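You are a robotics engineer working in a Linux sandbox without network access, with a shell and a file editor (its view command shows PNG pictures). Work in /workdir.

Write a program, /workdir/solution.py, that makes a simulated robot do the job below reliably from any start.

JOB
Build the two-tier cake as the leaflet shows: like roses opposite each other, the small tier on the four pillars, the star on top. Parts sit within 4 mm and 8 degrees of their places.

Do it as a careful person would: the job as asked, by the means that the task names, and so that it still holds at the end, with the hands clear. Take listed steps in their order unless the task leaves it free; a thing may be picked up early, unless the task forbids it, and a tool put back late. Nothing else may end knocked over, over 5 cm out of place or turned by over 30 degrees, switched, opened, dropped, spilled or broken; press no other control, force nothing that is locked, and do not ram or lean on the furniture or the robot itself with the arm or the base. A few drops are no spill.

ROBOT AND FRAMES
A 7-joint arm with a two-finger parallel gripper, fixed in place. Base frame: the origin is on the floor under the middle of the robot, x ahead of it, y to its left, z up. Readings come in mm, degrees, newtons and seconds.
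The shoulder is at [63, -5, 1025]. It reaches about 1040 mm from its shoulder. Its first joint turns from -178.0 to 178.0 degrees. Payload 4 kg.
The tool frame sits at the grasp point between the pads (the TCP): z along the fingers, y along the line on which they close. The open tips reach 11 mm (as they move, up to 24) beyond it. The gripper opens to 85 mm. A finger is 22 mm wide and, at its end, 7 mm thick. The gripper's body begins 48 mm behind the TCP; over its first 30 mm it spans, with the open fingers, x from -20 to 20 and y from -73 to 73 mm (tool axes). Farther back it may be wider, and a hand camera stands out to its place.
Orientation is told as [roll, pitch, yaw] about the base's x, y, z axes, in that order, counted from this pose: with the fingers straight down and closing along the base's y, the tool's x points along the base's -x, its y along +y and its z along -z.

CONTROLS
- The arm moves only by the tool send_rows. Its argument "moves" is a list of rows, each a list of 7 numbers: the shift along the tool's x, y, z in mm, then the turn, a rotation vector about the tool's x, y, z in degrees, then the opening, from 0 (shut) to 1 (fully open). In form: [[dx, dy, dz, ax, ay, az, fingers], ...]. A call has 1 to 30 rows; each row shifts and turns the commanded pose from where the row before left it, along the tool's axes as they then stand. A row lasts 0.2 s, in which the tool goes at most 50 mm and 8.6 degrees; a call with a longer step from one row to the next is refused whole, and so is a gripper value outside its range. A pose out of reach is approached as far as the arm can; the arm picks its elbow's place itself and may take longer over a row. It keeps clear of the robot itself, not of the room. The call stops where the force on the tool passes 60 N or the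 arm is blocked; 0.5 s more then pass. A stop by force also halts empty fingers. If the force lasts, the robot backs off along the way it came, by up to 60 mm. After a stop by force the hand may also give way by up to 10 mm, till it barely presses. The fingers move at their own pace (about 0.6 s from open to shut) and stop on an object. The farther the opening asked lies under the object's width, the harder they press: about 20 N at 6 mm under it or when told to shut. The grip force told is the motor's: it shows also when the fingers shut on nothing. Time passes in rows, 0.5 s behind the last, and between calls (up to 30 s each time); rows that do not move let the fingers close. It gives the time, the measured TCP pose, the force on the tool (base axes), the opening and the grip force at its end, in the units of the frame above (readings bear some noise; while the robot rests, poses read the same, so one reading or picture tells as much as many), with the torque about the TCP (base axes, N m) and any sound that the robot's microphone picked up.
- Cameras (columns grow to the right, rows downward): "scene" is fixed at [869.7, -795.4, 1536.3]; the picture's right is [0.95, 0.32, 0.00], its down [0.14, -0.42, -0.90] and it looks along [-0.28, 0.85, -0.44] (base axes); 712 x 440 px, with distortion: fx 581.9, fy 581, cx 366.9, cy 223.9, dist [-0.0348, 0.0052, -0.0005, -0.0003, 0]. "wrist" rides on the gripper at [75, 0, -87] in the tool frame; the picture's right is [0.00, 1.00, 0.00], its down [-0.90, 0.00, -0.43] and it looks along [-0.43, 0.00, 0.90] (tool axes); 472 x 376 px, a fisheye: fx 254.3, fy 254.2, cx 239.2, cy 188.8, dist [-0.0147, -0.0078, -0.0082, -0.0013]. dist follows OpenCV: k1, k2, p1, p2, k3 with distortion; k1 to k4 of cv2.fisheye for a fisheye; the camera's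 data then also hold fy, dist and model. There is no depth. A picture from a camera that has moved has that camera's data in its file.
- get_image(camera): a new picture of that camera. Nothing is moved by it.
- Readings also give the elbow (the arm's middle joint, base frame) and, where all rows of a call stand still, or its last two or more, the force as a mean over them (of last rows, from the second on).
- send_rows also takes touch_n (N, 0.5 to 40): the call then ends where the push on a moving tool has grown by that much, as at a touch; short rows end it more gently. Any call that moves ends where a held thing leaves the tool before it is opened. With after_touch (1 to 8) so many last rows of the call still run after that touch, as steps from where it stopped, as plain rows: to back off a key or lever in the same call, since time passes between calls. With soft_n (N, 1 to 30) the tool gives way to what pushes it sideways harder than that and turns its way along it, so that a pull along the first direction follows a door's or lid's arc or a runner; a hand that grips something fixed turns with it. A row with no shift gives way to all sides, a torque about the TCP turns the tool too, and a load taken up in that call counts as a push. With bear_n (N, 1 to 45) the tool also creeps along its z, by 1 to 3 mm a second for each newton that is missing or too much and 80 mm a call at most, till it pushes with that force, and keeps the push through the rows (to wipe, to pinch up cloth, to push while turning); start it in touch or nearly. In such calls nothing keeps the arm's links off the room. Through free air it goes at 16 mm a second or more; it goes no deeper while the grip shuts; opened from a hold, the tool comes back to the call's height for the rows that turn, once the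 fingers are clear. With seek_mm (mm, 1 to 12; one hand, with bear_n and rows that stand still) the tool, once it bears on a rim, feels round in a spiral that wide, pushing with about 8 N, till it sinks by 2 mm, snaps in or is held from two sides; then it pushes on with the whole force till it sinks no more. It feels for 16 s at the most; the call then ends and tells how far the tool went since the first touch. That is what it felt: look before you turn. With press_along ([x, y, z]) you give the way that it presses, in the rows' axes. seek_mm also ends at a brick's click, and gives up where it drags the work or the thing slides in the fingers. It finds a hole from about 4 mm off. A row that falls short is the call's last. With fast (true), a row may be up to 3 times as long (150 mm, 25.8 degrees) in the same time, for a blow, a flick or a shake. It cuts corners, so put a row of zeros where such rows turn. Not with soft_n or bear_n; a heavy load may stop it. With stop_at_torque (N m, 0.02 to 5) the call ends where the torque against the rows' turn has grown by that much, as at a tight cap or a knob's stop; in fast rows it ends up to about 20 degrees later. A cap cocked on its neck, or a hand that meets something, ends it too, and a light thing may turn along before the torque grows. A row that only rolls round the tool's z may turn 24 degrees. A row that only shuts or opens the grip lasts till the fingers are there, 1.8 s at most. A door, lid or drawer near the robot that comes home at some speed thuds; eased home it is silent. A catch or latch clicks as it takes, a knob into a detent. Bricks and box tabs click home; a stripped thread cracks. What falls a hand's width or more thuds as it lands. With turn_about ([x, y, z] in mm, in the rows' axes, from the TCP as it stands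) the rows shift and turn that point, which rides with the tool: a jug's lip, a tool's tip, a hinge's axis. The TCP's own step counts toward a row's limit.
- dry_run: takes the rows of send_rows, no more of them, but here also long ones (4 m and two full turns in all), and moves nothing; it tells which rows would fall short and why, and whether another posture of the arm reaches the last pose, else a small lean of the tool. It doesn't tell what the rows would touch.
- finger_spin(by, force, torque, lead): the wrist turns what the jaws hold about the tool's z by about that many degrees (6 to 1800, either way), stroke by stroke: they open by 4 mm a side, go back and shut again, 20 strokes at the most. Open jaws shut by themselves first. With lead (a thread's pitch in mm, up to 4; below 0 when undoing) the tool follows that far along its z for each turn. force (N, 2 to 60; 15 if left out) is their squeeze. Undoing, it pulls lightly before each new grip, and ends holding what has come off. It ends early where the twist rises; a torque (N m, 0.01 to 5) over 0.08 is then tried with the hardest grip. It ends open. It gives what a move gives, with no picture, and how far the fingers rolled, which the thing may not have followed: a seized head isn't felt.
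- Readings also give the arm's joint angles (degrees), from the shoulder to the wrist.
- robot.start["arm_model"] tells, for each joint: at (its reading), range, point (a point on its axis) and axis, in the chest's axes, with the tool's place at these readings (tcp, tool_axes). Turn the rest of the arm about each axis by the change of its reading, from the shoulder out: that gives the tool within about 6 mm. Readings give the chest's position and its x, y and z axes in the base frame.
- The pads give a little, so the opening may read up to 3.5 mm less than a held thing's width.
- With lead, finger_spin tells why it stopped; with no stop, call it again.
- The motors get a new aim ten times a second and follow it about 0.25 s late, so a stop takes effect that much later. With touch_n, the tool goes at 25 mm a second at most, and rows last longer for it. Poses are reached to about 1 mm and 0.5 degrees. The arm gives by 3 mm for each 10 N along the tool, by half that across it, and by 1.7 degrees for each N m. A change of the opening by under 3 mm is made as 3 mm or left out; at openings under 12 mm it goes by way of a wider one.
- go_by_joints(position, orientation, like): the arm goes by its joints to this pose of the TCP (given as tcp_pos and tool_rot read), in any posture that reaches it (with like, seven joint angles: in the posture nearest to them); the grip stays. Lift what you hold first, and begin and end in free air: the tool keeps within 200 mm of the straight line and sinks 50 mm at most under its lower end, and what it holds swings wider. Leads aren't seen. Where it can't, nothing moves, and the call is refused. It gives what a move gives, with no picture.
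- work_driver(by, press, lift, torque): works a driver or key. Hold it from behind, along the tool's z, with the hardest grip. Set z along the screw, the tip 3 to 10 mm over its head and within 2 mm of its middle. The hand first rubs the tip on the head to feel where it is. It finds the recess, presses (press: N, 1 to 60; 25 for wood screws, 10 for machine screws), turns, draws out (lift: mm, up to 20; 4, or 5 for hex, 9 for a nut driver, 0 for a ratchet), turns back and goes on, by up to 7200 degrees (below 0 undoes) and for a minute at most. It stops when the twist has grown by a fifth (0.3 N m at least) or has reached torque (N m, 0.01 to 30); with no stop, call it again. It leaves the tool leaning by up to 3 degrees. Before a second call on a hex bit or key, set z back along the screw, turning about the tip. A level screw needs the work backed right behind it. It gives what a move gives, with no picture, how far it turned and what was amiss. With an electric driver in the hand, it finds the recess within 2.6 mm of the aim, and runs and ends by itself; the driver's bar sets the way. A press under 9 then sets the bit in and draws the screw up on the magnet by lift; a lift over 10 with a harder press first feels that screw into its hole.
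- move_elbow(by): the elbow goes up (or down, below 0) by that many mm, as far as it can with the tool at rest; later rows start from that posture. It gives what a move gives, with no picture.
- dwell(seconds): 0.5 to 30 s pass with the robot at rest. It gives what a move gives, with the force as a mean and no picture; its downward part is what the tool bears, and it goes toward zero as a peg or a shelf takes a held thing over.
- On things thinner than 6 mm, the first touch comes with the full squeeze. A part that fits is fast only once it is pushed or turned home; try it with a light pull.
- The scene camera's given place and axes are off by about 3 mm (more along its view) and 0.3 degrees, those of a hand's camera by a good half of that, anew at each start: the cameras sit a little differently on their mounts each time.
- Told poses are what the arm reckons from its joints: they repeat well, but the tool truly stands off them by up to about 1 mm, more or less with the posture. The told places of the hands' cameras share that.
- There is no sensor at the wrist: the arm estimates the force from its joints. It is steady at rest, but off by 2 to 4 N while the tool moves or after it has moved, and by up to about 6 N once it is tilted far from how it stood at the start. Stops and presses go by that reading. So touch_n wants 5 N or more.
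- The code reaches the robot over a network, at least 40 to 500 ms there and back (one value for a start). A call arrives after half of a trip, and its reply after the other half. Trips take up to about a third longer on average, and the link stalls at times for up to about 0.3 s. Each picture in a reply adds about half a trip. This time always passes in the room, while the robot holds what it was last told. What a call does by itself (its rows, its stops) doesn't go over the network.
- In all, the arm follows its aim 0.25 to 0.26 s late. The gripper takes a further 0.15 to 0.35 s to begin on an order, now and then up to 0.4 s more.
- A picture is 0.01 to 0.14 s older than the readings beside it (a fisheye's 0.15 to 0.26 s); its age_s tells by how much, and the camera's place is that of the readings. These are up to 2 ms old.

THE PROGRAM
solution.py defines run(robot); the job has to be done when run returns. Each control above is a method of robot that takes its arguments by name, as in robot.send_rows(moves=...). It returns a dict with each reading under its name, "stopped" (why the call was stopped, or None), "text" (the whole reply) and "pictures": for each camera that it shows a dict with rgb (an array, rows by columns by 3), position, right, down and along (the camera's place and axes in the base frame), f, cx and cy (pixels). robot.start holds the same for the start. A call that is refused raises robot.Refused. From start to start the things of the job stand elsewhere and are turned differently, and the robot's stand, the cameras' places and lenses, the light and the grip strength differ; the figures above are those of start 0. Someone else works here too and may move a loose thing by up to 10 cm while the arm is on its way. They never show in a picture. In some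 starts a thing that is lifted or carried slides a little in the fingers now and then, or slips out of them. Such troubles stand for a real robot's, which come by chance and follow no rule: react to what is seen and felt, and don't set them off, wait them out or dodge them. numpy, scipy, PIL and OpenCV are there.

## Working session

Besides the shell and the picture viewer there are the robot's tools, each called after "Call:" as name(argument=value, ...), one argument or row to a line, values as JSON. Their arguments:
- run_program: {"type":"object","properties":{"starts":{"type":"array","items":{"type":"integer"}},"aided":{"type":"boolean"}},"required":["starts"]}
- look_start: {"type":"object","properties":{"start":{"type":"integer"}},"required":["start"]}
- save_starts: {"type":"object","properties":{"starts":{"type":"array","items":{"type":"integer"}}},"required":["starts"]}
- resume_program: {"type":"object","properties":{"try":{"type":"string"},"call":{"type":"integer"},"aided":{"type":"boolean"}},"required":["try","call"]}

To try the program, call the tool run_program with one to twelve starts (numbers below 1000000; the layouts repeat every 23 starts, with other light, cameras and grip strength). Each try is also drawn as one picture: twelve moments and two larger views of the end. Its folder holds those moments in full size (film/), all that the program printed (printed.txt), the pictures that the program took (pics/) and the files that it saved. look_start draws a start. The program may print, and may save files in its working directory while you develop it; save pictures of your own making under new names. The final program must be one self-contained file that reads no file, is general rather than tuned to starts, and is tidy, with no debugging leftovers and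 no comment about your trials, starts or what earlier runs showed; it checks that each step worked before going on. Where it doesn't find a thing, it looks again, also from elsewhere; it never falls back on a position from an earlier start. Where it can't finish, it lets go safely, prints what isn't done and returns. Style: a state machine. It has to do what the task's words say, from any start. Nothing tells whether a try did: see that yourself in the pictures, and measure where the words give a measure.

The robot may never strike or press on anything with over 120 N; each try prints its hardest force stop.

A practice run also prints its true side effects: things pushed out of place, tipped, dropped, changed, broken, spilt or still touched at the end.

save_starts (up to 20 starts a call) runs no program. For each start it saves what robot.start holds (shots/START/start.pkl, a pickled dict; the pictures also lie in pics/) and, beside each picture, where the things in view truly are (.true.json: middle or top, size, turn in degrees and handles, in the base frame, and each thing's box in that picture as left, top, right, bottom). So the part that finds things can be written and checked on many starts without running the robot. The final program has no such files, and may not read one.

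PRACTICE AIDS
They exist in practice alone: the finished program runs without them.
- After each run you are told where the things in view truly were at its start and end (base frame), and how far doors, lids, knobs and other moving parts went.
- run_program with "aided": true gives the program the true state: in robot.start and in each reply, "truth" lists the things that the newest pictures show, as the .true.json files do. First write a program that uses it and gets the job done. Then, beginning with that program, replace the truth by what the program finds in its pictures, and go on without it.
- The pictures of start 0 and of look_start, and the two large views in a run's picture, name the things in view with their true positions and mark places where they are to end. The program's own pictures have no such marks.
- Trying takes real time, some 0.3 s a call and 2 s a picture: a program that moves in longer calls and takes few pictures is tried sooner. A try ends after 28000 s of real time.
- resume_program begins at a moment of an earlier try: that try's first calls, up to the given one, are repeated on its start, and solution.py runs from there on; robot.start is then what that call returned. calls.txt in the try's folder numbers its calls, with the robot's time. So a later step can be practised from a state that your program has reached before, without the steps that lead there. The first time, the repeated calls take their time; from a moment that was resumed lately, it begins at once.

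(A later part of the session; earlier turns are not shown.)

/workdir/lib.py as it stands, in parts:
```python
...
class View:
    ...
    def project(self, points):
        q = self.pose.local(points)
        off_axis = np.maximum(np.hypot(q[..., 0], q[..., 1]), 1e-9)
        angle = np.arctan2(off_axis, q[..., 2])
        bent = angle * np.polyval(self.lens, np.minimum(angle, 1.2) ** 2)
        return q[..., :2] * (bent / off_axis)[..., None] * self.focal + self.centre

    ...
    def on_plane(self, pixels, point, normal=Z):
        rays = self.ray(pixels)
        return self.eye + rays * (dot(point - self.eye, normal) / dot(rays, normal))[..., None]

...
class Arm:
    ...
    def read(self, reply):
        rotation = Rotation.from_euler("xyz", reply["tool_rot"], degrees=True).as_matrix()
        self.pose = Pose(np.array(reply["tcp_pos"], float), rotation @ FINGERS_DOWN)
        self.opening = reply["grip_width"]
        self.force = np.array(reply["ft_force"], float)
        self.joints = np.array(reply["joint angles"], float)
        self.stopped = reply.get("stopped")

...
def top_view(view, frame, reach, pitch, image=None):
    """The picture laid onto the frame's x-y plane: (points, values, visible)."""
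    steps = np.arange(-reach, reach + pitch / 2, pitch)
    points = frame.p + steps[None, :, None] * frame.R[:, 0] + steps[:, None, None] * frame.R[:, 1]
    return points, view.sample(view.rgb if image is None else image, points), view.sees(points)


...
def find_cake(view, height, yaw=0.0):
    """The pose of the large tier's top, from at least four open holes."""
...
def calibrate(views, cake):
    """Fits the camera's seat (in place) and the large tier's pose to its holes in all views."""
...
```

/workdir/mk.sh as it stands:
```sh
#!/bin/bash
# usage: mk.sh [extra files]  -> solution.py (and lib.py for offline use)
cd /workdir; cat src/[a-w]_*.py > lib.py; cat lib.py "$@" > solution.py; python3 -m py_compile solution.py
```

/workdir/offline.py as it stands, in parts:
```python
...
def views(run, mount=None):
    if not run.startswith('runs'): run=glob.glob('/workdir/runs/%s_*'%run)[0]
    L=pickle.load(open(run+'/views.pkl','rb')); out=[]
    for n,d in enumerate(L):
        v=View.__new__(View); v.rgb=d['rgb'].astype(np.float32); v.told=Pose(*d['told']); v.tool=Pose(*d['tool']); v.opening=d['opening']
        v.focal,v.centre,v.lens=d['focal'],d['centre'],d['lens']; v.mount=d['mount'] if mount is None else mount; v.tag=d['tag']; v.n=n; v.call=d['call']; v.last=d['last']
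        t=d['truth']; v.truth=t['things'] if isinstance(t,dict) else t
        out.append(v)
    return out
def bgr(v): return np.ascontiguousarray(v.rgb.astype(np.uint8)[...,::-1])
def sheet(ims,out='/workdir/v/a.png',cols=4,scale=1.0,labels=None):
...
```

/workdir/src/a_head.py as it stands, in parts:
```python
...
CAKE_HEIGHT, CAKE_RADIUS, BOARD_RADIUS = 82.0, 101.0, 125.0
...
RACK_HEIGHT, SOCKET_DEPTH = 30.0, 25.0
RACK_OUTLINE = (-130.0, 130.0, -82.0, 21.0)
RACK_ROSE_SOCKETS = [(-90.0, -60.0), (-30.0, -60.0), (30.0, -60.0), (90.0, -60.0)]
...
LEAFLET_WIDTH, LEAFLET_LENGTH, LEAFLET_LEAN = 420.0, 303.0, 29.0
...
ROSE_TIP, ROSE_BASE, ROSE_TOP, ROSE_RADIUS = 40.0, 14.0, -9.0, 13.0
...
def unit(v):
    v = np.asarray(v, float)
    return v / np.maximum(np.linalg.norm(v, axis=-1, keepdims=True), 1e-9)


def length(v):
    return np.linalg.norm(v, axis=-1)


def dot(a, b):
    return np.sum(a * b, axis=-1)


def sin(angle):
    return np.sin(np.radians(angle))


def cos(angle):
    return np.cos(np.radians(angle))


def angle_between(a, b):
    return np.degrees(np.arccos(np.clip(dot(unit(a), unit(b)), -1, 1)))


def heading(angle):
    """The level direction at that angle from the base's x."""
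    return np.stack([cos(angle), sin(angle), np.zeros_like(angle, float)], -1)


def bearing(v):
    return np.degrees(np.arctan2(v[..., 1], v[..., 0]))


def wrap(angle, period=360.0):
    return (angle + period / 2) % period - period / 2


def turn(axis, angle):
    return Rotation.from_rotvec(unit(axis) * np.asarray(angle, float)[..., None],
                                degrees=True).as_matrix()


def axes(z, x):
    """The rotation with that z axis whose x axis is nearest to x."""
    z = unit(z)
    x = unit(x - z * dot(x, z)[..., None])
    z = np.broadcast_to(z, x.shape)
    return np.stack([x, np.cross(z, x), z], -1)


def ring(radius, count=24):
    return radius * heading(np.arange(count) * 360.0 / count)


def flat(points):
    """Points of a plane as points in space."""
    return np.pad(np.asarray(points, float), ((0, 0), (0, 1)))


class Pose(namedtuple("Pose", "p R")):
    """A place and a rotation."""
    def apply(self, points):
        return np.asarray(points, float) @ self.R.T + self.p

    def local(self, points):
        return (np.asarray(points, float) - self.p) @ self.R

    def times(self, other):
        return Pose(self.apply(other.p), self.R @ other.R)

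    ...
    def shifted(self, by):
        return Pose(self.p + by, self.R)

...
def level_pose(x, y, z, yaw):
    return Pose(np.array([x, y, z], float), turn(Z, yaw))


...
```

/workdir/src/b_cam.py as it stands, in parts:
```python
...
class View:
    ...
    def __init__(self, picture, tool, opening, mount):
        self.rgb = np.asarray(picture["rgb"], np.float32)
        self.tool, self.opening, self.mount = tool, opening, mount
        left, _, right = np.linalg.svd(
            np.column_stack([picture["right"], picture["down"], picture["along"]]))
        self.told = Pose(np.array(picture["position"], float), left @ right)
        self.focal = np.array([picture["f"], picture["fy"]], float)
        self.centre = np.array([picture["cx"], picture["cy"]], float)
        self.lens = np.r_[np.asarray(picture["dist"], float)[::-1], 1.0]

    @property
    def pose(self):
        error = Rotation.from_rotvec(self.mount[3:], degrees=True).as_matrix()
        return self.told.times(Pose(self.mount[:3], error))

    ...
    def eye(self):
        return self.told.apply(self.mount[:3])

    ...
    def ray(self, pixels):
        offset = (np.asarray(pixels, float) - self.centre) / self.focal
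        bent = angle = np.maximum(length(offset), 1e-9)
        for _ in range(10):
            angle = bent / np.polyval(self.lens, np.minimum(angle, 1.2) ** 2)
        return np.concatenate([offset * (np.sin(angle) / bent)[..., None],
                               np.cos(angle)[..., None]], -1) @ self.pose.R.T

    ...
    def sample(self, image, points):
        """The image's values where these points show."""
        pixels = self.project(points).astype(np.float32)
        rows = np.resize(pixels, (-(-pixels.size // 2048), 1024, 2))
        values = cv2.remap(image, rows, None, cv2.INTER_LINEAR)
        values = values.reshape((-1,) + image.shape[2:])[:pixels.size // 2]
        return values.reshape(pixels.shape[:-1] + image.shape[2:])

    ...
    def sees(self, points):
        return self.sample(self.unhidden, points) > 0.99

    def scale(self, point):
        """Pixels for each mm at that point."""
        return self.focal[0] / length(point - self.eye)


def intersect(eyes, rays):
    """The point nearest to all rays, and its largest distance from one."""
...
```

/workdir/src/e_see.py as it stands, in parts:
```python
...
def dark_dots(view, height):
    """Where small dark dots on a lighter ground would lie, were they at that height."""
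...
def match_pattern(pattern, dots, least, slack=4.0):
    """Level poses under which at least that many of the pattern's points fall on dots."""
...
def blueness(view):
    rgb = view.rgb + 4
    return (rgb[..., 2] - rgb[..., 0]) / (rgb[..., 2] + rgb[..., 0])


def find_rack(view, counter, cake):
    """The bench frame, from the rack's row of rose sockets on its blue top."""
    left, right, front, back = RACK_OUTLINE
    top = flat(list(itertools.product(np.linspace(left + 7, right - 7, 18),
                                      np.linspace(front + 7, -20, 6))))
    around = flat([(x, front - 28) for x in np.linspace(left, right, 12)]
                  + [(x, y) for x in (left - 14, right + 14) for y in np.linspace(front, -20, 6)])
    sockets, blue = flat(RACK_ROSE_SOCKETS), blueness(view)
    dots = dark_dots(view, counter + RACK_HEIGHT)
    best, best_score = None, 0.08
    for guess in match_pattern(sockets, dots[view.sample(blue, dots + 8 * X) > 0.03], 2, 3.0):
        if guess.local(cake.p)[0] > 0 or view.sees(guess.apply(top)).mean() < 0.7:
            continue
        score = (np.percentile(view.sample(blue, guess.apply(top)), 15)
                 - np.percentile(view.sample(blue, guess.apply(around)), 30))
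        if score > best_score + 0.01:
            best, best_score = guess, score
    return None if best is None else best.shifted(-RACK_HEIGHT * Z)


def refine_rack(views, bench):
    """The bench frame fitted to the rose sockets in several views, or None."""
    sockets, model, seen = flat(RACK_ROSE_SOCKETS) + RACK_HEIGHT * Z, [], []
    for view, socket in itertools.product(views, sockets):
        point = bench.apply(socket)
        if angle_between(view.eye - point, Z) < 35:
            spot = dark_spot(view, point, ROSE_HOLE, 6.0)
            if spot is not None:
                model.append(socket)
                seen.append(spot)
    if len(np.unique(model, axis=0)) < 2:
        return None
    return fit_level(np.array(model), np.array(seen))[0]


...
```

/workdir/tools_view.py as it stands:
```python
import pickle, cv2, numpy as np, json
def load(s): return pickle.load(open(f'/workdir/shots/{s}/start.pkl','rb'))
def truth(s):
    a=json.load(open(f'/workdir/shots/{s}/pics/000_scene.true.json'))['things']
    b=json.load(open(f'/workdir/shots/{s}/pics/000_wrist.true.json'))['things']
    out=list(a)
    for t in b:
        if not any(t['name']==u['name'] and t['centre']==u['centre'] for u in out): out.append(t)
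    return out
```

View /workdir/v/a.png

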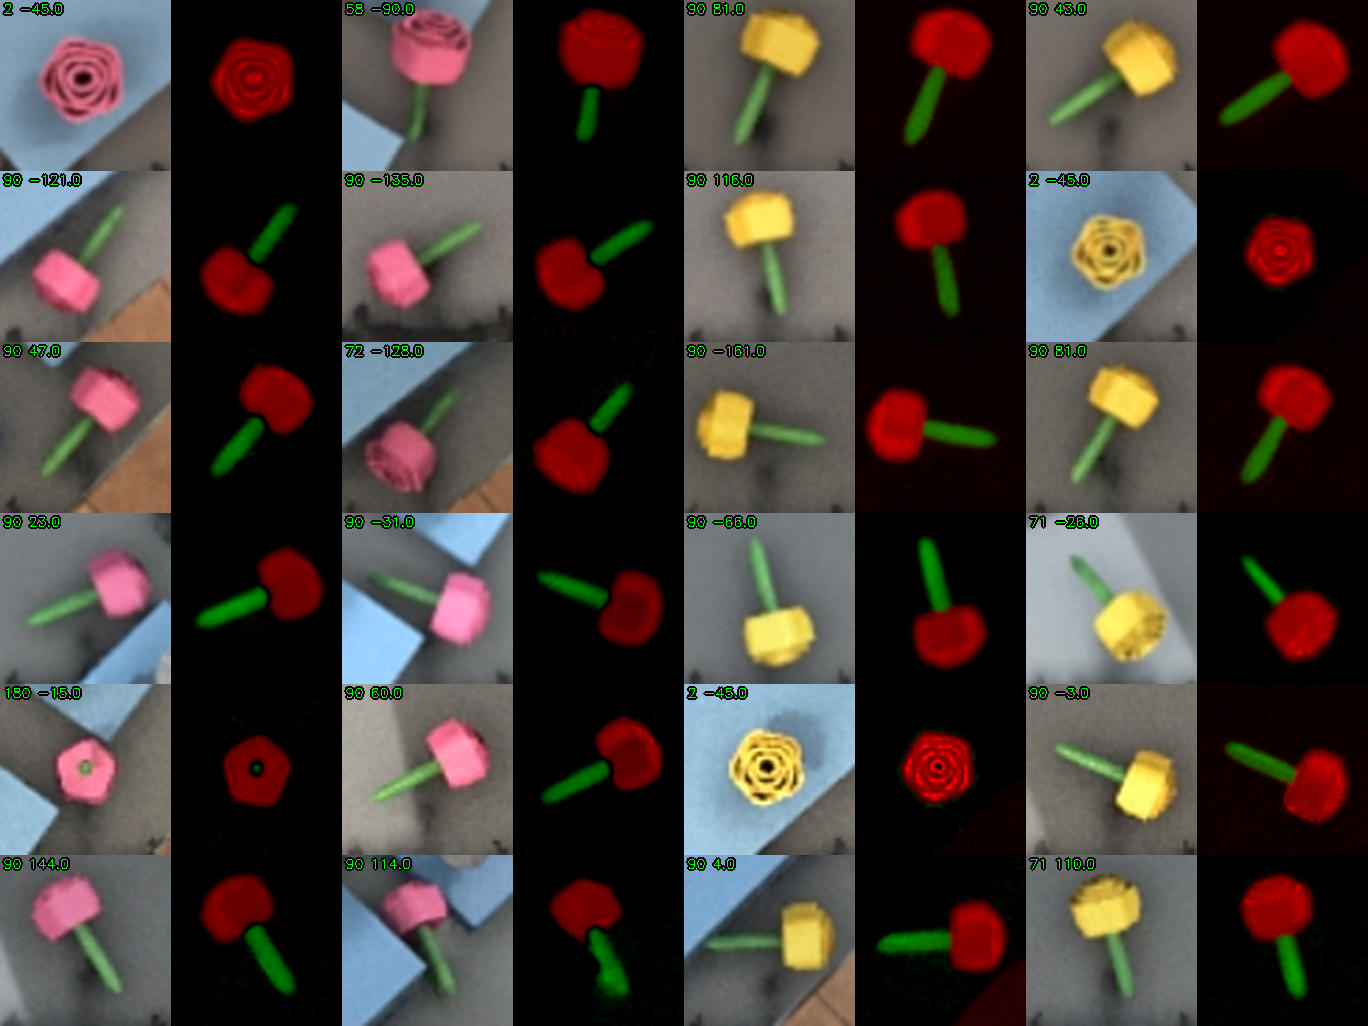

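```bash
cd /workdir && cat > src/f_parts.py <<'E'
# --------------------------------------------------------------------------------------
# Finding the roses
# --------------------------------------------------------------------------------------
def tint(view, colour):
    """How much of the colour each pixel has; 0 where it is merely tinged."""
    if colour not in view.tints:
        r, g, b = np.moveaxis(view.rgb, -1, 0)
        amount, least = {"pink": (np.minimum(r - g, r + 2 * b - 3 * g), 0.13),
                         "yellow": (np.minimum(np.minimum(r, g) - b, 5 * g - 2 * r - 3 * b), 0.26),
                         "green": (g - np.maximum(r, b), 0.04)}[colour]
        purity = amount / (view.rgb.max(-1) + 25)
        view.tints[colour] = amount * np.clip(purity / least - 0.7, 0, 1).astype(np.float32)
    return view.tints[colour]


def facing(view, point):
    """A frame at the point whose z runs along the line of sight."""
    return Pose(point, axes(point - view.eye, view.pose.R[:, 0]))


def head_at(view, colour, point, sizes=(250, 760)):
    """The middle of the rose head that shows at the point, as far away as that, or None."""
    for _ in range(2):
        points, amount, _ = top_view(view, facing(view, point), 27, 0.75, tint(view, colour))
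        off = length(points - point)
        level = np.percentile(amount[off < 10], 70)
        if level < 18:
            return None
        mask = ndimage.binary_closing(amount > 0.42 * level, iterations=2)
        mask = ndimage.binary_opening(ndimage.binary_fill_holes(mask), iterations=5)
        labels, count = ndimage.label(mask)
        if not labels[off < 10].any():
            return None
        inside = points[labels == np.bincount(labels[(off < 10) & mask]).argmax()]
        point = inside.mean(0)
    whole = sizes[0] < len(inside) * 0.75 ** 2 < sizes[1] and length(inside - point).max() < 20
    return point if whole else None


def head_rays(view, colour):
    """Lines of sight to the patches of that colour."""
    smooth = cv2.GaussianBlur(tint(view, colour), (0, 0), 3.0) * view.unhidden
    peaks = (smooth == cv2.dilate(smooth, np.ones((15, 15), np.uint8))) & (smooth > 18)
    pixels = np.argwhere(peaks)[np.argsort(-smooth[peaks])[:14], ::-1]
    return view.ray(pixels.astype(float))


def locate_head(views, colour, point):
    """The head near the point from all views that show it: (place, those views), or None."""
    for _ in range(2):
        spots = [(view, head_at(view, colour, point)) for view in views
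                 if view.scale(point) > 0.5 and view.sees(facing(view, point).apply(ring(12, 8))).all()]
        looked = len(spots)
        spots = [(view, unit(spot - view.eye)) for view, spot in spots if spot is not None]
        while True:
            if len(spots) < max(2, looked / 2):
                return None
            eyes, rays = np.array([view.eye for view, _ in spots]), np.array([r for _, r in spots])
            point, miss = intersect(eyes, rays)
            if miss < 3.5:
                break
            spots.pop(int(length(np.cross(rays, point - eyes)).argmax()))
        if angle_between(rays[:, None], rays[None]).max() < 12:
            return None
    return point, [view for view, _ in spots]


def find_heads(views, colour, plausible):
    """The places of the rose heads of that colour, the best seen first."""
    sights = [(view, head_rays(view, colour)) for view in views]
    tried, heads = [], []
    for (one, rays_one), (other, rays_other) in itertools.combinations(sights, 2):
        for rays in itertools.product(rays_one, rays_other):
            point, miss = intersect([one.eye, other.eye], rays)
            if miss > 5 or not plausible(point) or any(length(point - p) < 9 for p in tried):
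                continue
            tried.append(point)
            found = locate_head(views, colour, point)
            if found and plausible(found[0]):
                heads.append(found)
                tried.append(found[0])
    result = []
    for place, _ in sorted(heads, key=lambda head: -len(head[1])):
        if all(length(place - other) > 18 for other in result):
            result.append(place)
    return result


def stem_axis(views, head, floor):
    """The direction from the head's middle to the stem's tip, or None if no stem shows."""
    along = np.arange(14.0, ROSE_TIP + 8, 2.0)
    weights = np.where(along < ROSE_TIP - 1, 1.0, np.where(along > ROSE_TIP + 1, -1.5, 0.0))

    def scores(directions):
        points = head + directions[:, None] * along[:, None]
        total = 0
        for view in views:
            green = cv2.GaussianBlur(tint(view, "green"), (0, 0), 1.2 * view.scale(head))
            total = total + view.sample(green, points) @ weights / (weights > 0).sum()
        return np.where(head[2] + ROSE_TIP * directions[:, 2] > floor - 2, total / len(views), -99)

    rises = np.linspace(-1, 1, 2000)
    directions = heading(np.arange(2000) * 137.508) * np.sqrt(1 - rises ** 2)[:, None] \
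        + rises[:, None] * Z
    best = directions[scores(directions).argmax()]
    grid = flat(list(itertools.product(np.linspace(-0.12, 0.12, 17), repeat=2)))
    directions = unit(best + grid @ axes(best, np.array([0.6, 0.8, 0.1])).T)
    values = scores(directions)
    return directions[values.argmax()] if values.max() > 4 else None
E
python3 - <<'E'
import re
s=open('/workdir/src/b_cam.py').read()
s=s.replace("""        self.lens = np.r_[np.asarray(picture["dist"], float)[::-1], 1.0]
""","""        self.lens = np.r_[np.asarray(picture["dist"], float)[::-1], 1.0]
        self.tints = {}
""")
open('/workdir/src/b_cam.py','w').write(s)
s=open('/workdir/offline.py').read()
s=s.replace("v.tag=d['tag'];","v.tag=d['tag']; v.tints={};")
open('/workdir/offline.py','w').write(s)
E
./mk.sh dev/hooks.py dev/survey.py
cat > t4.py <<'E'
from offline import *
import time,os
cal=pickle.load(open('cal.pkl','rb')) if os.path.exists('cal.pkl') else {}
for run in sorted(glob.glob('runs/00[67]_*')):
    m=np.zeros(6); V=views(run,m)
    if run not in cal:
        cake,rms=calibrate([v for v in V if v.tag in('calib',)]+V[2:3],find_cake(V[2],932,-45)); cal[run]=(m.copy(),tuple(cake)); pickle.dump(cal,open('cal.pkl','wb'))
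    m[:]=cal[run][0]
    T={}
    for v in V:
        for t in v.truth or []:
            if 'rose' in t['name']: T[tuple(t['centre'])]=t
    t0=time.time(); print(run,len(T))
    for col in ('pink','yellow'):
        H=find_heads(V[:10],col,lambda p:855<p[2]<960)
        for h in H:
            c=min(T,key=lambda c:length(np.array(c)-h)); t=T[c]
            R=sorted([v for v in V if v.tag=='rose'],key=lambda v:length(v.eye[:2]-h[:2]))[:3]
            f=locate_head(R,col,h)
            if length(np.array(c)-h)>25: print('   false',col,h,f is not None); continue
            if f is None: print('   lost',col,h); continue
            a=stem_axis(f[1],f[0],850)
            if a is None: print('  ',col,f[0],'no stem',t['tilt'],c); continue
            d=np.array(c)-f[0]
            print('  ',col,f[0],'survey err',h-f[0],'n',len(f[1]),'tilt %.0f/%d'%(angle_between(a,-Z),t['tilt']),'az %.0f yaw %d'%(bearing(a),t['yaw']),'along %.1f'%(d@a),'off',d-a*(d@a))
    print('   t',round(time.time()-t0,1))
E
python3 t4.py
```

```text
runs/006_start8 4
   pink [495.   35.9 896.4] no stem 2 (496.0, 37.0, 880.0)
   pink [ 663.1 -147.3  872.4] survey err [-0.5 -0.6  0.2] n 3 tilt 55/58 az 154 yaw -90 along 13.4 off [ 0.8  0.5 -0.8]
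   yellow [602.3 136.8 864. ] survey err [ 0.4 -0.  -3.7] n 3 tilt 83/90 az 170 yaw 81 along 13.7 off [0.1 0.8 0.6]
   yellow [696.5  80.8 865.2] survey err [-0.3  0.  -0.9] n 3 tilt 81/90 az 132 yaw 43 along 14.8 off [0.3 0.3 0.1]
   t 0.9
runs/007_start23 4
   pink [555.9  60.7 863.1] survey err [-0.2 -0.6  0.9] n 3 tilt 83/90 az -29 yaw -121 along 13.7 off [ 0.2 -0.   1.6]
   yellow [726.5 169.3 861.9] survey err [-1.3  1.7  3.3] n 3 tilt 83/90 az -152 yaw 116 along 13.8 off [-0.4  0.1  2.7]
   t 0.7
runs/007_start26 4
   pink [498.4  54.5 860.8] survey err [-0.2 -0.6  4.6] n 3 tilt 72/72 az -31 yaw -128 along 13.2 off [ 0.9 -0.   2.3]
   pink [575.9 -33.1 864.2] survey err [0.1 0.3 0.3] n 3 tilt 80/90 az 137 yaw 47 along 14.9 off [-0.3  0.1  1.3]
   yellow [558.  294.4 862.7] survey err [-0.2  0.6 -0.4] n 3 tilt 82/90 az -69 yaw -161 along 14.1 off [ 0.1 -0.3  2.4]
   yellow [655.6 231.7 861.1] survey err [-0.2 -0.4  0.7] n 3 tilt 78/90 az 170 yaw 81 along 13.9 off [-1.2 -1.1  4.7]
   t 0.8
runs/007_start30 4
   pink [678.2  -7.9 872. ] survey err [ 0.8 -0.9 -5.6] n 3 tilt 72/90 az 113 yaw 23 along 14.6 off [-0.7 -1.9 -4.6]
   pink [ 608.9 -110.6  866.1] survey err [ 0.1 -0.8  1.8] n 3 tilt 79/90 az 59 yaw -31 along 13.5 off [-0.7  0.3 -0.6]
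   yellow [590.7 228.5 863. ] survey err [ 1.  -0.4 -2.2] n 3 tilt 68/71 az 64 yaw -26 along 11.6 off [ 0.5 -0.2  0.2]
   yellow [728.9 120.3 860.1] survey err [ 1.5 -0.3  0.7] n 3 tilt 91/90 az 25 yaw -66 along 13.0 off [ 0.4 -0.8  2.8]
   t 0.6
runs/007_start34 4
   pink [469.3 247.7 864.6] survey err [ 1.7 -0.5 -3.3] n 3 tilt 81/90 az 150 yaw 60 along 14.4 off [0.  0.2 0.6]
   pink [507.8 -73.2 853.6] survey err [ 0.7  2.3 10.8] n 3 tilt 177/180 az 61 yaw -15 along 20.4 off [-0.3  0.4 -0. ]
   yellow [529.8 166.  862. ] survey err [-2.7  1.7  3.3] n 3 tilt 82/90 az 86 yaw -3 along 13.8 off [0.4 0.4 3. ]
   yellow [439.7  24.  895.8] no stem 2 (440.0, 23.0, 880.0)
   t 0.8
runs/007_start35 4
   pink [761.6 299.1 864. ] survey err [0.3 0.3 0.7] n 3 tilt 82/90 az -124 yaw 144 along 13.5 off [-0.2 -0.   0.8]
   yellow [616.3  -8.3 866.7] survey err [-3.8  1.9  3.4] n 3 tilt 78/90 az 94 yaw 4 along 14.8 off [ 0.7 -0.1 -0.6]
   yellow [817.1 234.9 862.9] survey err [0.6 1.5 2.5] n 3 tilt 69/71 az -148 yaw 110 along 11.1 off [-0.4  0.6  0.1]
   t 0.5
runs/007_start39 4
   pink [554.6 -30.2 865.6] survey err [-0.7  1.   0.6] n 3 tilt 86/90 az 6 yaw -85 along 14.6 off [-0.1 -0.4 -1.5]
   yellow [617.7 123.5 865.6] survey err [ 0.5 -0.9  1.5] n 3 tilt 80/90 az 123 yaw 32 along 12.7 off [ 0.  -0.1 -0.4]
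   yellow [650.8 202.2 864.4] survey err [ 0.4  0.8 -5.8] n 3 tilt 69/72 az -22 yaw -119 along 14.0 off [ 0.1  0.8 -0.5]
   t 0.8
runs/007_start40 4
   pink [514.4 305.8 863.9] survey err [-0.3 -0.   2.6] n 3 tilt 84/90 az 135 yaw 44 along 14.5 off [-0.2 -0.1  0.7]
   pink [676.1 191.2 865.7] survey err [ 0.2  0.1 -3.8] n 3 tilt 79/90 az -119 yaw 149 along 13.9 off [ 0.6 -0.3 -0.1]
   yellow [617.3 251.6 862.2] survey err [ 0.5 -0.3  3.5] n 3 tilt 69/72 az 171 yaw 87 along 11.9 off [-0.3  0.7  1. ]
   yellow [679.1 375.9 863.8] survey err [-0.5 -0.4  0.4] n 3 tilt 80/90 az -97 yaw 171 along 13.0 off [-0.4 -0.2  1.4]
   t 0.7
runs/007_start44 4
   pink [643.7 267.9 862.3] survey err [0.  0.3 1.6] n 3 tilt 86/90 az -129 yaw 140 along 14.6 off [ 0.5 -0.6  1.8]
   t 0.5
```

```bash
cd /workdir && cat >> src/f_parts.py <<'E'


def stem_marks(view, rose):
    """Lines of sight to the stem's middle near the guess, and to its tip (or None)."""
    sight = unit(rose.p - view.eye)
    slant = length(np.cross(sight, rose.axis))
    across, green = unit(np.cross(sight, rose.axis)), tint(view, "green")
    clear = (ROSE_RADIUS + 3) / max(slant, 0.01) if dot(sight, rose.axis) > -0.3 else 17.0
    offsets, marks, levels = np.arange(-8, 8.1, 0.4), [], []
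    for along in np.arange(clear, ROSE_TIP - 3, 2.0):
        points = rose.p + along * rose.axis + offsets[:, None] * across
        amount = view.sample(green, points)
        labels = ndimage.label(amount > 0.6 * amount.max())[0]
        run = labels == labels[amount.argmax()]
        if amount.max() > 8 and not run[0] and not run[-1] and run.sum() < 20:
            marks.append(points[run].mean(0))
            levels.append(amount.max())
    marks = [mark for mark, level in zip(marks, levels) if level > 0.5 * np.median(levels)]
    if len(marks) < 2:
        return [], None
    onward = unit(marks[-1] - marks[0]) if len(marks) > 4 else rose.axis
    points = np.mean(marks[-3:], axis=0) + np.arange(0, 24, 0.25)[:, None] * onward
    fades = view.sample(green, points) < 0.35 * np.median(levels)
    tip = points[fades.argmax()] if fades.any() and view.sees(points[fades.argmax()]) else None
    return unit(np.array(marks) - view.eye), None if tip is None else unit(tip - view.eye)


def moved(part, change):
    """The part shifted by change[:3] and turned about its own x and y by change[3:]."""
    swing = Rotation.from_rotvec([*change[3:5], 0], degrees=True).as_matrix()
    return Pose(part.p + change[:3], part.R @ swing)


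def fit_rose(views, colour, guess, doubt):
    """The rose's pose from its head and stem; doubt is the guess's, in mm and degrees.

    Returns the pose and the number of views that show the tip."""
    rose, change = guess, np.zeros(5)
    for _ in range(3):
        sights = []
        for view in views:
            head = head_at(view, colour, rose.p + ROSE_MIDDLE * rose.axis)
            if head is not None:
                sights.append((view.eye, unit(head - view.eye), *stem_marks(view, rose)))
        if not sights:
            return None, 0

        def misses(values):
            pose, parts = moved(guess, values), [values / doubt]
            for eye, head, stem, tip in sights:
                parts.append(np.cross(head, pose.p + ROSE_MIDDLE * pose.axis - eye) / 0.8)
                if len(stem):
                    parts.append(stem @ unit(np.cross(pose.p - eye, pose.axis))
                                 * length(pose.p - eye) / 0.5)
                if tip is not None:
                    parts.append(np.cross(tip, pose.p + (ROSE_TIP - 0.5) * pose.axis - eye) / 0.4)
            return np.concatenate(parts)

        change = least_squares(misses, change, loss="soft_l1", f_scale=2.0).x
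        rose = moved(guess, change)
    return rose, sum(tip is not None for *_, tip in sights)
E
sed -i 's/^ROSE_TIP, ROSE_BASE, ROSE_TOP, ROSE_RADIUS = .*/ROSE_TIP, ROSE_BASE, ROSE_MIDDLE, ROSE_TOP, ROSE_RADIUS = 40.0, 14.0, 1.5, -9.0, 13.0/' src/a_head.py
./mk.sh dev/hooks.py dev/survey.py
cat > t4.py <<'E'
from offline import *
import time,os
cal=pickle.load(open('cal.pkl','rb'))
for run in sorted(glob.glob('runs/00[67]_*')):
    m=np.zeros(6); V=views(run,m)
    m[:]=cal[run][0]
    T={}
    for v in V:
        for t in v.truth or []:
            if 'rose' in t['name']: T[tuple(t['centre'])]=t
    t0=time.time()
    for c,t in T.items():
        col=t['name'].split()[0]; ax=heading(t['yaw']+90)*sin(t['tilt'])-Z*cos(t['tilt']); h=np.array(c)-14*ax
        R=sorted([v for v in V if v.tag=='rose'],key=lambda v:length(v.eye[:2]-h[:2]))[:3]
        f=locate_head(R,col,h)
        if f is None: print('   lost',col,h); continue
        a=stem_axis(f[1],f[0],850)
        if a is None: continue
        r,n=fit_rose(f[1],col,Pose(f[0],axes(a,X+Y*.3+Z*.2)),np.array([20,20,20,30,30]))
        d=np.array(c)-r.p; a=r.axis
        print(run[-2:],col[0],'n',n,'tilt %.0f/%d'%(angle_between(a,-Z),t['tilt']),'daz %.0f'%wrap(bearing(a)-t['yaw']-90),'along %.1f'%(d@a),'off',d-a*(d@a), 'z %.1f'%r.p[2])
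E
python3 t4.py
```

```text
   lost pink [ 642.1 -142.   871.4]
t8 y n 3 tilt 92/90 daz 1 along 15.1 off [0.1 0.7 0.8] z 861.7
t8 y n 3 tilt 87/90 daz -1 along 15.9 off [ 0.4  0.3 -0.5] z 864.4
23 p n 3 tilt 89/90 daz 1 along 14.7 off [0.1 0.  2.2] z 861.0
23 p n 3 tilt 89/90 daz 0 along 15.4 off [ 0.4  0.4 -0.8] z 864.1
23 y n 3 tilt 92/90 daz -0 along 15.3 off [-0.1  0.4  1.8] z 860.5
26 p n 3 tilt 89/90 daz -0 along 16.0 off [0.  0.1 1.2] z 862.0
26 p n 3 tilt 74/72 daz 6 along 14.8 off [ 0.4 -0.2  1.6] z 861.5
26 y n 3 tilt 87/90 daz 1 along 15.2 off [-0.1 -0.1  0.9] z 862.8
26 y n 3 tilt 87/90 daz 0 along 15.7 off [-0.2 -0.9  1.7] z 862.0
30 p n 2 tilt 88/90 daz -0 along 14.3 off [-1.  -0.5 -2.4] z 866.0
30 p n 3 tilt 86/90 daz 1 along 13.3 off [-0.8  0.5  0.9] z 863.1
30 y n 3 tilt 92/90 daz 0 along 14.0 off [ 0.4 -1.   2.3] z 860.2
30 y n 3 tilt 70/71 daz -1 along 13.9 off [ 0.4 -0.8 -1.4] z 865.1
34 p n 3 tilt 180/180 daz -33 along 15.6 off [ 0.   0.4 -0. ] z 858.4
34 p n 3 tilt 89/90 daz 0 along 15.4 off [0.2 0.4 0.1] z 863.1
34 y n 3 tilt 88/90 daz -0 along 15.2 off [0.4 0.  0.9] z 862.5
35 p n 3 tilt 91/90 daz 0 along 14.0 off [-0.2  0.1  0.9] z 862.0
35 p n 2 tilt 77/90 daz 1 along 13.8 off [ 0.2  0.3 -1.4] z 867.5
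35 y n 3 tilt 89/90 daz -0 along 16.3 off [ 1.  0. -3.] z 866.3
35 y n 3 tilt 70/71 daz 13 along 12.8 off [-0.3  0.5 -0.1] z 863.6
39 p n 3 tilt 93/90 daz -0 along 15.3 off [ 0.1 -0.6 -0.4] z 862.7
39 p n 3 tilt 88/90 daz 1 along 13.6 off [ 0.8 -0.1 -0.7] z 864.2
39 y n 3 tilt 91/90 daz 0 along 14.0 off [ 0.1  0.1 -0.7] z 863.6
39 y n 3 tilt 71/72 daz 5 along 15.9 off [-0.3  0.8 -1.7] z 865.9
40 p n 3 tilt 90/90 daz -0 along 15.7 off [ 0.1  0.1 -0. ] z 863.0
40 p n 3 tilt 91/90 daz -0 along 14.8 off [ 0.5 -0.3  0.9] z 861.9
40 y n 3 tilt 87/90 daz 0 along 14.1 off [-0.5  0.   1.2] z 862.6
40 y n 3 tilt 68/72 daz -6 along 14.3 off [ 0.3  0.8 -0.4] z 864.7
44 p n 3 tilt 89/90 daz 0 along 16.6 off [ 0.6  0.3 -2. ] z 865.3
44 p n 3 tilt 94/90 daz -0 along 15.5 off [ 0.5 -0.2  2.7] z 859.3
44 y n 3 tilt 89/90 daz 0 along 13.9 off [ 0.5 -0.1  1. ] z 862.2
44 y n 3 tilt 66/71 daz -1 along 13.8 off [ 0.4 -0.5 -1.5] z 866.0
```

```bash
cd /workdir && cat > t3.py <<'E'
from offline import *
from tools_view import truth
for s in range(23):
    T=truth(s); st=[t for t in T if 'star' in t['name']][0]; B=level_pose(*st['centre'][:2],850,-45)
    print(s,'star',st['yaw'],st['tilt'],' '.join('%s(%d,%d,%d t%d a%d)'%(t['name'][0],*B.local(t['centre']),t['tilt'],wrap(t['yaw']+135)) for t in T if 'rose' in t['name']))
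cal=pickle.load(open('cal.pkl','rb')); ims=[]
for run in sorted(glob.glob('runs/00[67]_*'))[:4]:
    m=np.zeros(6); V=views(run,m); m[:]=cal[run][0]
    st=[t for v in V for t in v.truth or [] if 'star' in t['name']][0]; B=level_pose(*st['centre'][:2],850,-45)
    v=max([v for v in V if v.tag=='rose'],key=lambda v:B.local(v.eye)@[1,1,0])
    P,rgb,vis=top_view(v,Pose(B.apply([200,150,0]),B.R@np.diag([1,-1,-1])),300,1.0)
    im=np.ascontiguousarray(rgb[...,::-1].astype(np.uint8)); im[::100,::3]=(0,255,0); im[::3,::100]=(0,255,0); ims.append(im)
sheet(ims,cols=2,scale=.8)
E
python3 t3.py
```

```text
0 star -45.0 2 p(-2,-96,13 t90 a14) p(-43,113,13 t90 a0) y(23,84,13 t90 a-109) y(88,-58,30 t2 a90)
1 star -45.0 2 p(67,135,13 t90 a-113) p(-42,130,13 t90 a-112) y(10,51,13 t90 a169) y(-121,168,9 t72 a-180)
2 star -45.0 2 p(-41,135,13 t90 a34) p(98,173,13 t90 a31) y(85,-89,13 t90 a164) y(-106,135,9 t71 a99)
3 star -45.0 2 p(149,-102,13 t90 a-178) p(60,-91,9 t72 a7) y(-67,111,13 t90 a-26) y(21,132,13 t90 a-144)
4 star -45.0 2 p(1,189,13 t90 a109) p(106,210,13 t90 a-103) y(-111,114,13 t90 a-66) y(84,76,9 t72 a-10)
5 star -45.0 2 p(110,120,13 t90 a-25) p(-106,51,13 t90 a-142) y(-57,-103,13 t90 a-42) y(35,190,9 t71 a-52)
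6 star -45.0 2 p(38,120,13 t90 a127) p(-118,141,13 t90 a-96) y(-34,147,13 t90 a60) y(-101,69,9 t71 a98)
7 star -45.0 2 p(138,-70,13 t90 a104) y(69,176,13 t90 a69) y(-113,154,9 t71 a109)
8 star -45.0 2 p(-91,-58,30 t2 a90) p(147,-73,14 t58 a45) y(-98,79,13 t90 a-144) y(4,115,13 t90 a178)
9 star -45.0 2 p(101,-101,13 t90 a66) p(-70,183,13 t90 a79) y(-91,89,13 t90 a-171) y(113,102,9 t71 a131)
10 star -45.0 2 p(-100,149,13 t90 a104) p(-40,51,13 t90 a-126) y(86,142,13 t90 a-90) y(166,-94,13 t90 a101)
11 star -45.0 2 p(143,-77,24 t180 a120) p(-123,118,13 t90 a-165) y(28,-57,30 t2 a90) y(-18,117,13 t90 a132)
12 star -45.0 2 p(-36,200,13 t90 a-81) p(139,-70,13 t90 a-111) y(65,-96,13 t90 a139) y(42,197,9 t71 a-115)
13 star -45.0 2 p(-43,138,13 t90 a-117) p(-72,47,13 t90 a26) y(-51,-101,13 t90 a-11) y(88,-58,30 t2 a90)
14 star -45.0 2 p(40,84,13 t90 a168) p(-123,102,13 t90 a-172) y(-76,159,13 t90 a3) y(9,-102,9 t72 a167)
15 star -45.0 2 p(-60,-98,13 t90 a-179) p(100,103,13 t90 a-98) y(-36,186,13 t90 a138) y(-65,106,9 t71 a-71)
16 star -45.0 2 p(56,-103,13 t90 a50) p(131,165,13 t90 a132) y(-28,41,13 t90 a167)
17 star -45.0 2 p(-132,43,13 t90 a179) p(81,64,13 t90 a-76) y(-43,199,13 t90 a-53) y(-16,72,9 t72 a-138)
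18 star -45.0 2 p(1,142,13 t90 a-101) p(-77,98,13 t90 a135) y(74,144,13 t90 a-113) y(57,57,9 t71 a-51)
19 star -45.0 2 p(-129,64,13 t90 a-4) p(10,68,13 t90 a70) y(100,156,13 t90 a-40) y(-140,142,9 t71 a-129)
20 star -45.0 2 p(41,144,13 t90 a-78) p(-136,152,13 t90 a-71) y(-12,-100,13 t90 a-17) y(-106,62,9 t71 a97)
21 star -45.0 2 p(4,115,13 t90 a-20) p(-98,94,13 t90 a-85) y(135,186,13 t90 a125) y(57,63,9 t71 a-178)
22 star -45.0 2 p(-3,96,13 t90 a-49) p(-98,140,13 t90 a-7) y(26,-103,13 t90 a69) y(93,-97,9 t72 a41)
```

View /workdir/v/a.png

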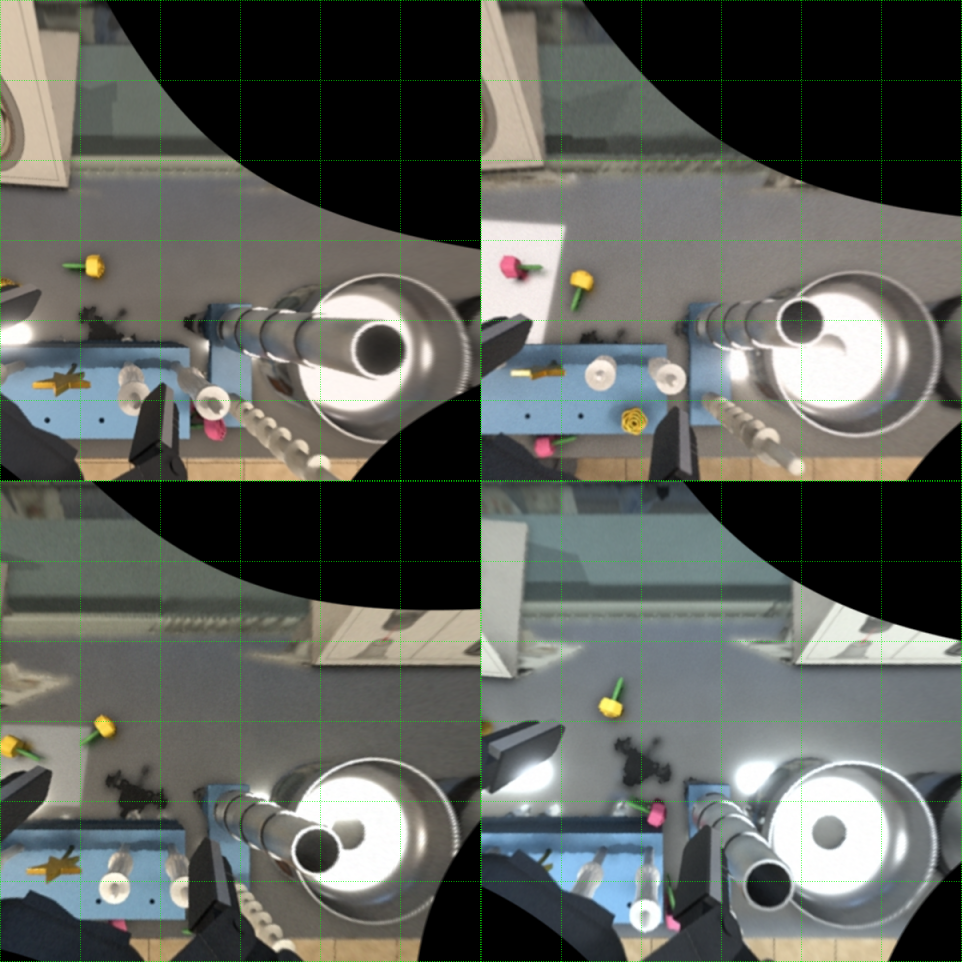

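```bash
cd /workdir && python3 - <<'E'
s=open('src/e_see.py').read()
a=s.index('def find_rack'); b=s.index('def refine_rack')
s=s[:a]+'''def find_rack(views, counter, cake):
    """The bench frame, from the rack's row of rose sockets on its blue top."""
    left, right, front, back = RACK_OUTLINE
    top = flat(list(itertools.product(np.linspace(left + 7, right - 7, 18),
                                      np.linspace(front + 7, -20, 6))))
    sockets, blues, guesses = flat(RACK_ROSE_SOCKETS), [blueness(view) for view in views], []
    for view, blue in zip(views, blues):
        dots = dark_dots(view, counter + RACK_HEIGHT)
        if len(dots) > 1:
            on_blue = view.sample(blue, dots + 8 * X) > 0.03
            guesses += [guess for guess in match_pattern(sockets, dots[on_blue], 2, 3.0)
                        if guess.local(cake.p)[0] < 0]

    def score(guess):
        points = guess.apply(top)
        seen = np.array([view.sees(points) & (view.scale(points) > 0.55) for view in views])
        blue = np.array([view.sample(image, points) for view, image in zip(views, blues)])
        blue = np.where(seen, blue, 0).sum(0) / np.maximum(seen.sum(0), 1)
        return np.clip(blue / max(0.7 * np.median(blue), 0.08), 0, 1).mean()

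    best = max(guesses, key=score, default=None)
    return None if best is None or score(best) < 0.88 else best.shifted(-RACK_HEIGHT * Z)


'''+s[b:]
s+='''def leaflet_frame(bench, middle, foot, yaw):
    """The leaflet's face: origin in the middle of its foot, x to the right, y up the sheet."""
    return bench.times(Pose(np.array([middle, foot, 0.0]),
                            turn(Z, yaw) @ turn(X, 90 - LEAFLET_LEAN)))


def find_leaflet(views, bench, cake):
    """The leaflet's face behind the large tier: the plane on which the views agree."""
    greys = [cv2.GaussianBlur(view.rgb.mean(-1), (0, 0), 1.2) for view in views]
    details = [np.clip((grey - cv2.GaussianBlur(grey, (0, 0), 6)) / 15, -1, 1) for grey in greys]
    sheet = flat(list(itertools.product(np.arange(-150, 151, 6), np.arange(10, 200, 6))))
    middle, behind = bench.local(cake.p)[:2] + [0, BOARD_RADIUS]

    def showing(view, points):
        over_cake = view.on_plane(view.project(points), cake.p)
        return view.sees(points) & ((length(over_cake - cake.p) > CAKE_RADIUS + 5)
                                    | (points[..., 2] > cake.p[2]))

    def agreement(place):
        points = leaflet_frame(bench, middle, *place).apply(sheet)
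        seen = np.array([showing(view, points) for view in views])
        values = seen * np.array([view.sample(d, points) for view, d in zip(views, details)])
        power = (values ** 2).sum(0)
        return (values.sum(0) ** 2 - power).sum() / (((seen.sum(0) - 1) * power).sum() + 100)

    best = max(itertools.product(behind + np.arange(-10, 180, 8), range(-16, 17, 4)), key=agreement)
    best = max((np.add(best, step) for step in itertools.product(range(-6, 7, 2), range(-3, 4))),
               key=agreement)
    if agreement(best) < 0.25:
        return None

    def edges(shift):
        face, contrast = leaflet_frame(bench, middle, *best), 0.0
        for side, view in itertools.product((-1, 1), views):
            inside, outside = (face.apply(flat([(shift + side * (LEAFLET_WIDTH / 2 + across), up)
                                                for up in range(10, 200, 8)])) for across in (-5, 5))
            step = (view.sample(view.rgb, inside) - view.sample(view.rgb, outside))[:, 0]
            contrast += np.clip(step, -20, 40)[showing(view, inside) & showing(view, outside)].sum()
        return contrast

    face = leaflet_frame(bench, middle, *best)
    return face.shifted(max(range(-140, 141, 4), key=edges) * face.R[:, 0])


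'''
open('src/e_see.py','w').write(s)
E
./mk.sh dev/hooks.py dev/survey.py
cat > t1.py <<'E'
from offline import *
import time
cal=pickle.load(open('cal.pkl','rb')); ims=[]
for run in sorted(glob.glob('runs/00[67]_*')):
    m=np.zeros(6); V=views(run,m); m[:]=cal[run][0]; cake=Pose(*cal[run][1]); t0=time.time()
    S=[t for v in V for t in v.truth or [] if 'star' in t['name']][0]['centre']
    C=V[:1]+[v for v in V if v.tag=='calib']
    r=find_rack(C,850,cake); r2=find_rack(V[:5],850,cake); b=refine_rack(V[2:5],r2); t1=time.time()
    L=find_leaflet(C,b,cake)
    print(run,None if r is None else r.p[:2]-S[:2],r2.p[:2]-S[:2],None if L is None else (b.local(L.p),round(wrap(L.yaw-b.yaw))),round(t1-t0,1),round(time.time()-t1,1))
    v=C[0]; im=bgr(v)
    if L is not None:
        P=np.vstack([np.linspace(a,c,20) for a,c in zip([(-210,0),(210,0),(210,303),(-210,303)],[(210,0),(210,303),(-210,303),(-210,0)])])
        cv2.polylines(im,[v.project(L.apply(flat(P))).round().astype(np.int32)],True,(0,0,255))
    ims.append(im)
sheet(ims,cols=3,scale=.8)
E
python3 t1.py
```

```text
runs/006_start8 None [0.4 0.8] (array([-221.8,  226.6,    0. ]), -4) 0.1 1.2Traceback (most recent call last):
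  File "/workdir/t1.py", line 8, in <module>
    r=find_rack(C,850,cake); r2=find_rack(V[:5],850,cake); b=refine_rack(V[2:5],r2); t1=time.time()
                                                             ~~~~~~~~~~~^^^^^^^^^^^
  File "/workdir/lib.py", line 668, in refine_rack
    point = bench.apply(socket)
            ^^^^^^^^^^^
AttributeError: 'NoneType' object has no attribute 'apply'
```

View /workdir/v/a.png

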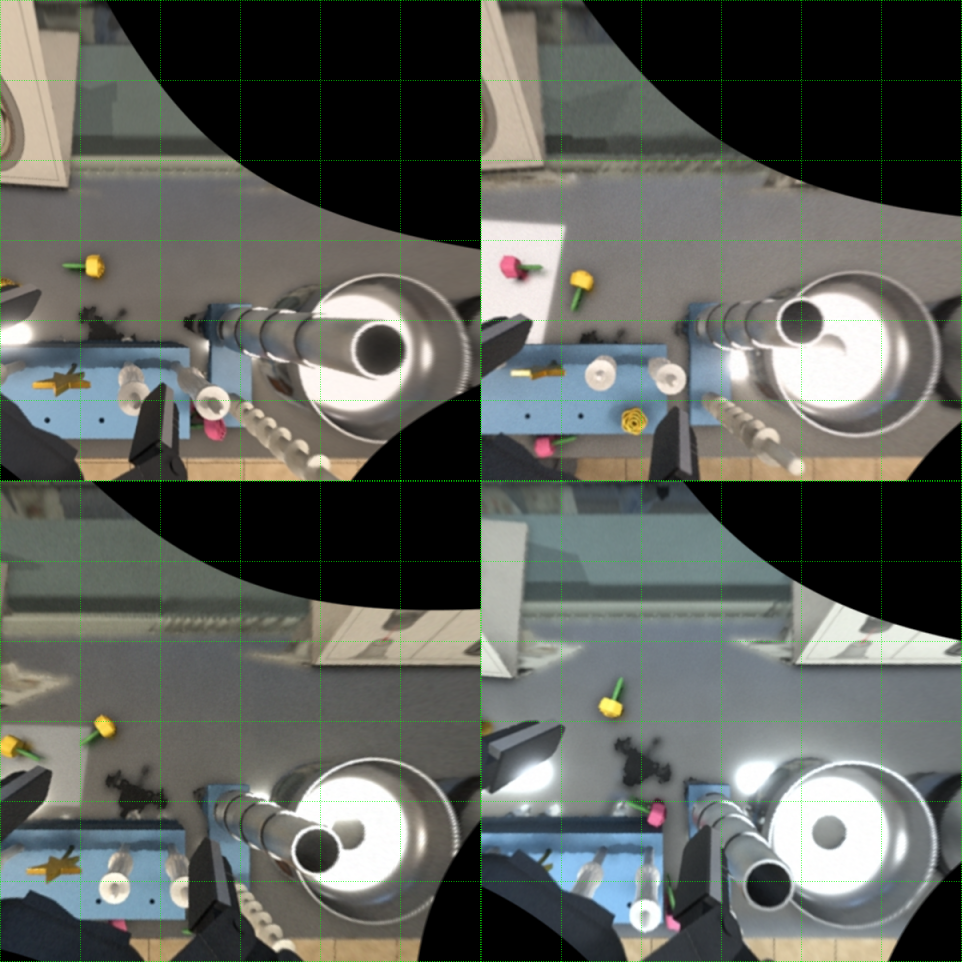

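```bash
cd /workdir && python3 - <<'E'
s=open('src/e_see.py').read()
a=s.index('    def score(guess):'); b=s.index('def refine_rack')
s=s[:a]+'''    def score(guess):
        points = guess.apply(top)
        seen = np.array([view.sees(points) & (angle_between(view.eye - points, Z) < 45)
                         for view in views])
        blue = seen * np.array([view.sample(image, points) for view, image in zip(views, blues)])
        is_blue = blue > max(0.6 * np.median(blue.max(0)), 0.07)
        return np.mean(is_blue.sum(0) >= np.maximum(seen.sum(0) / 2, 1))

    best = max(guesses, key=score, default=None)
    return None if best is None or score(best) < 0.87 else best.shifted(-RACK_HEIGHT * Z)


'''+s[b:]
open('src/e_see.py','w').write(s)
E
./mk.sh dev/hooks.py dev/survey.py;  python3 t1.py
```

```text
runs/006_start8 [0.8 1.3] [0.4 0.8] (array([-221.8,  226.6,    0. ]), -4) 0.1 1.1
runs/007_start23 None [0.1 1.9] (array([-228.3,  227.6,    0. ]), 3) 0.1 1.3
runs/007_start26 [0.1 2. ] [0.1 2. ] (array([-328.6,  182. ,    0. ]), -8) 0.1 1.4
runs/007_start30 [1.  2.8] [1.  2.8] (array([-270.3,  214.8,    0. ]), -5) 0.1 1.2
runs/007_start34 None [0.  1.4] (array([-287.1,  223.1,    0. ]), 7) 0.1 1.1
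runs/007_start35 [-0.8  0.6] [-0.8  0.6] (array([-287.3,  221.1,    0. ]), -1) 0.1 1.3
runs/007_start39 [-0.4  2.6] [-0.1  1.2] (array([-339.8,  242.8,    0. ]), -2) 0.2 1.3
runs/007_start40 [-0.3  1.4] [-0.3  1.4] (array([-374.7,  222.9,    0. ]), -2) 0.1 1.3
runs/007_start44 [-0.9  1.9] [-0.9  1.9] (array([-249.3,  228.9,    0. ]), 0) 0.1 1.3
```

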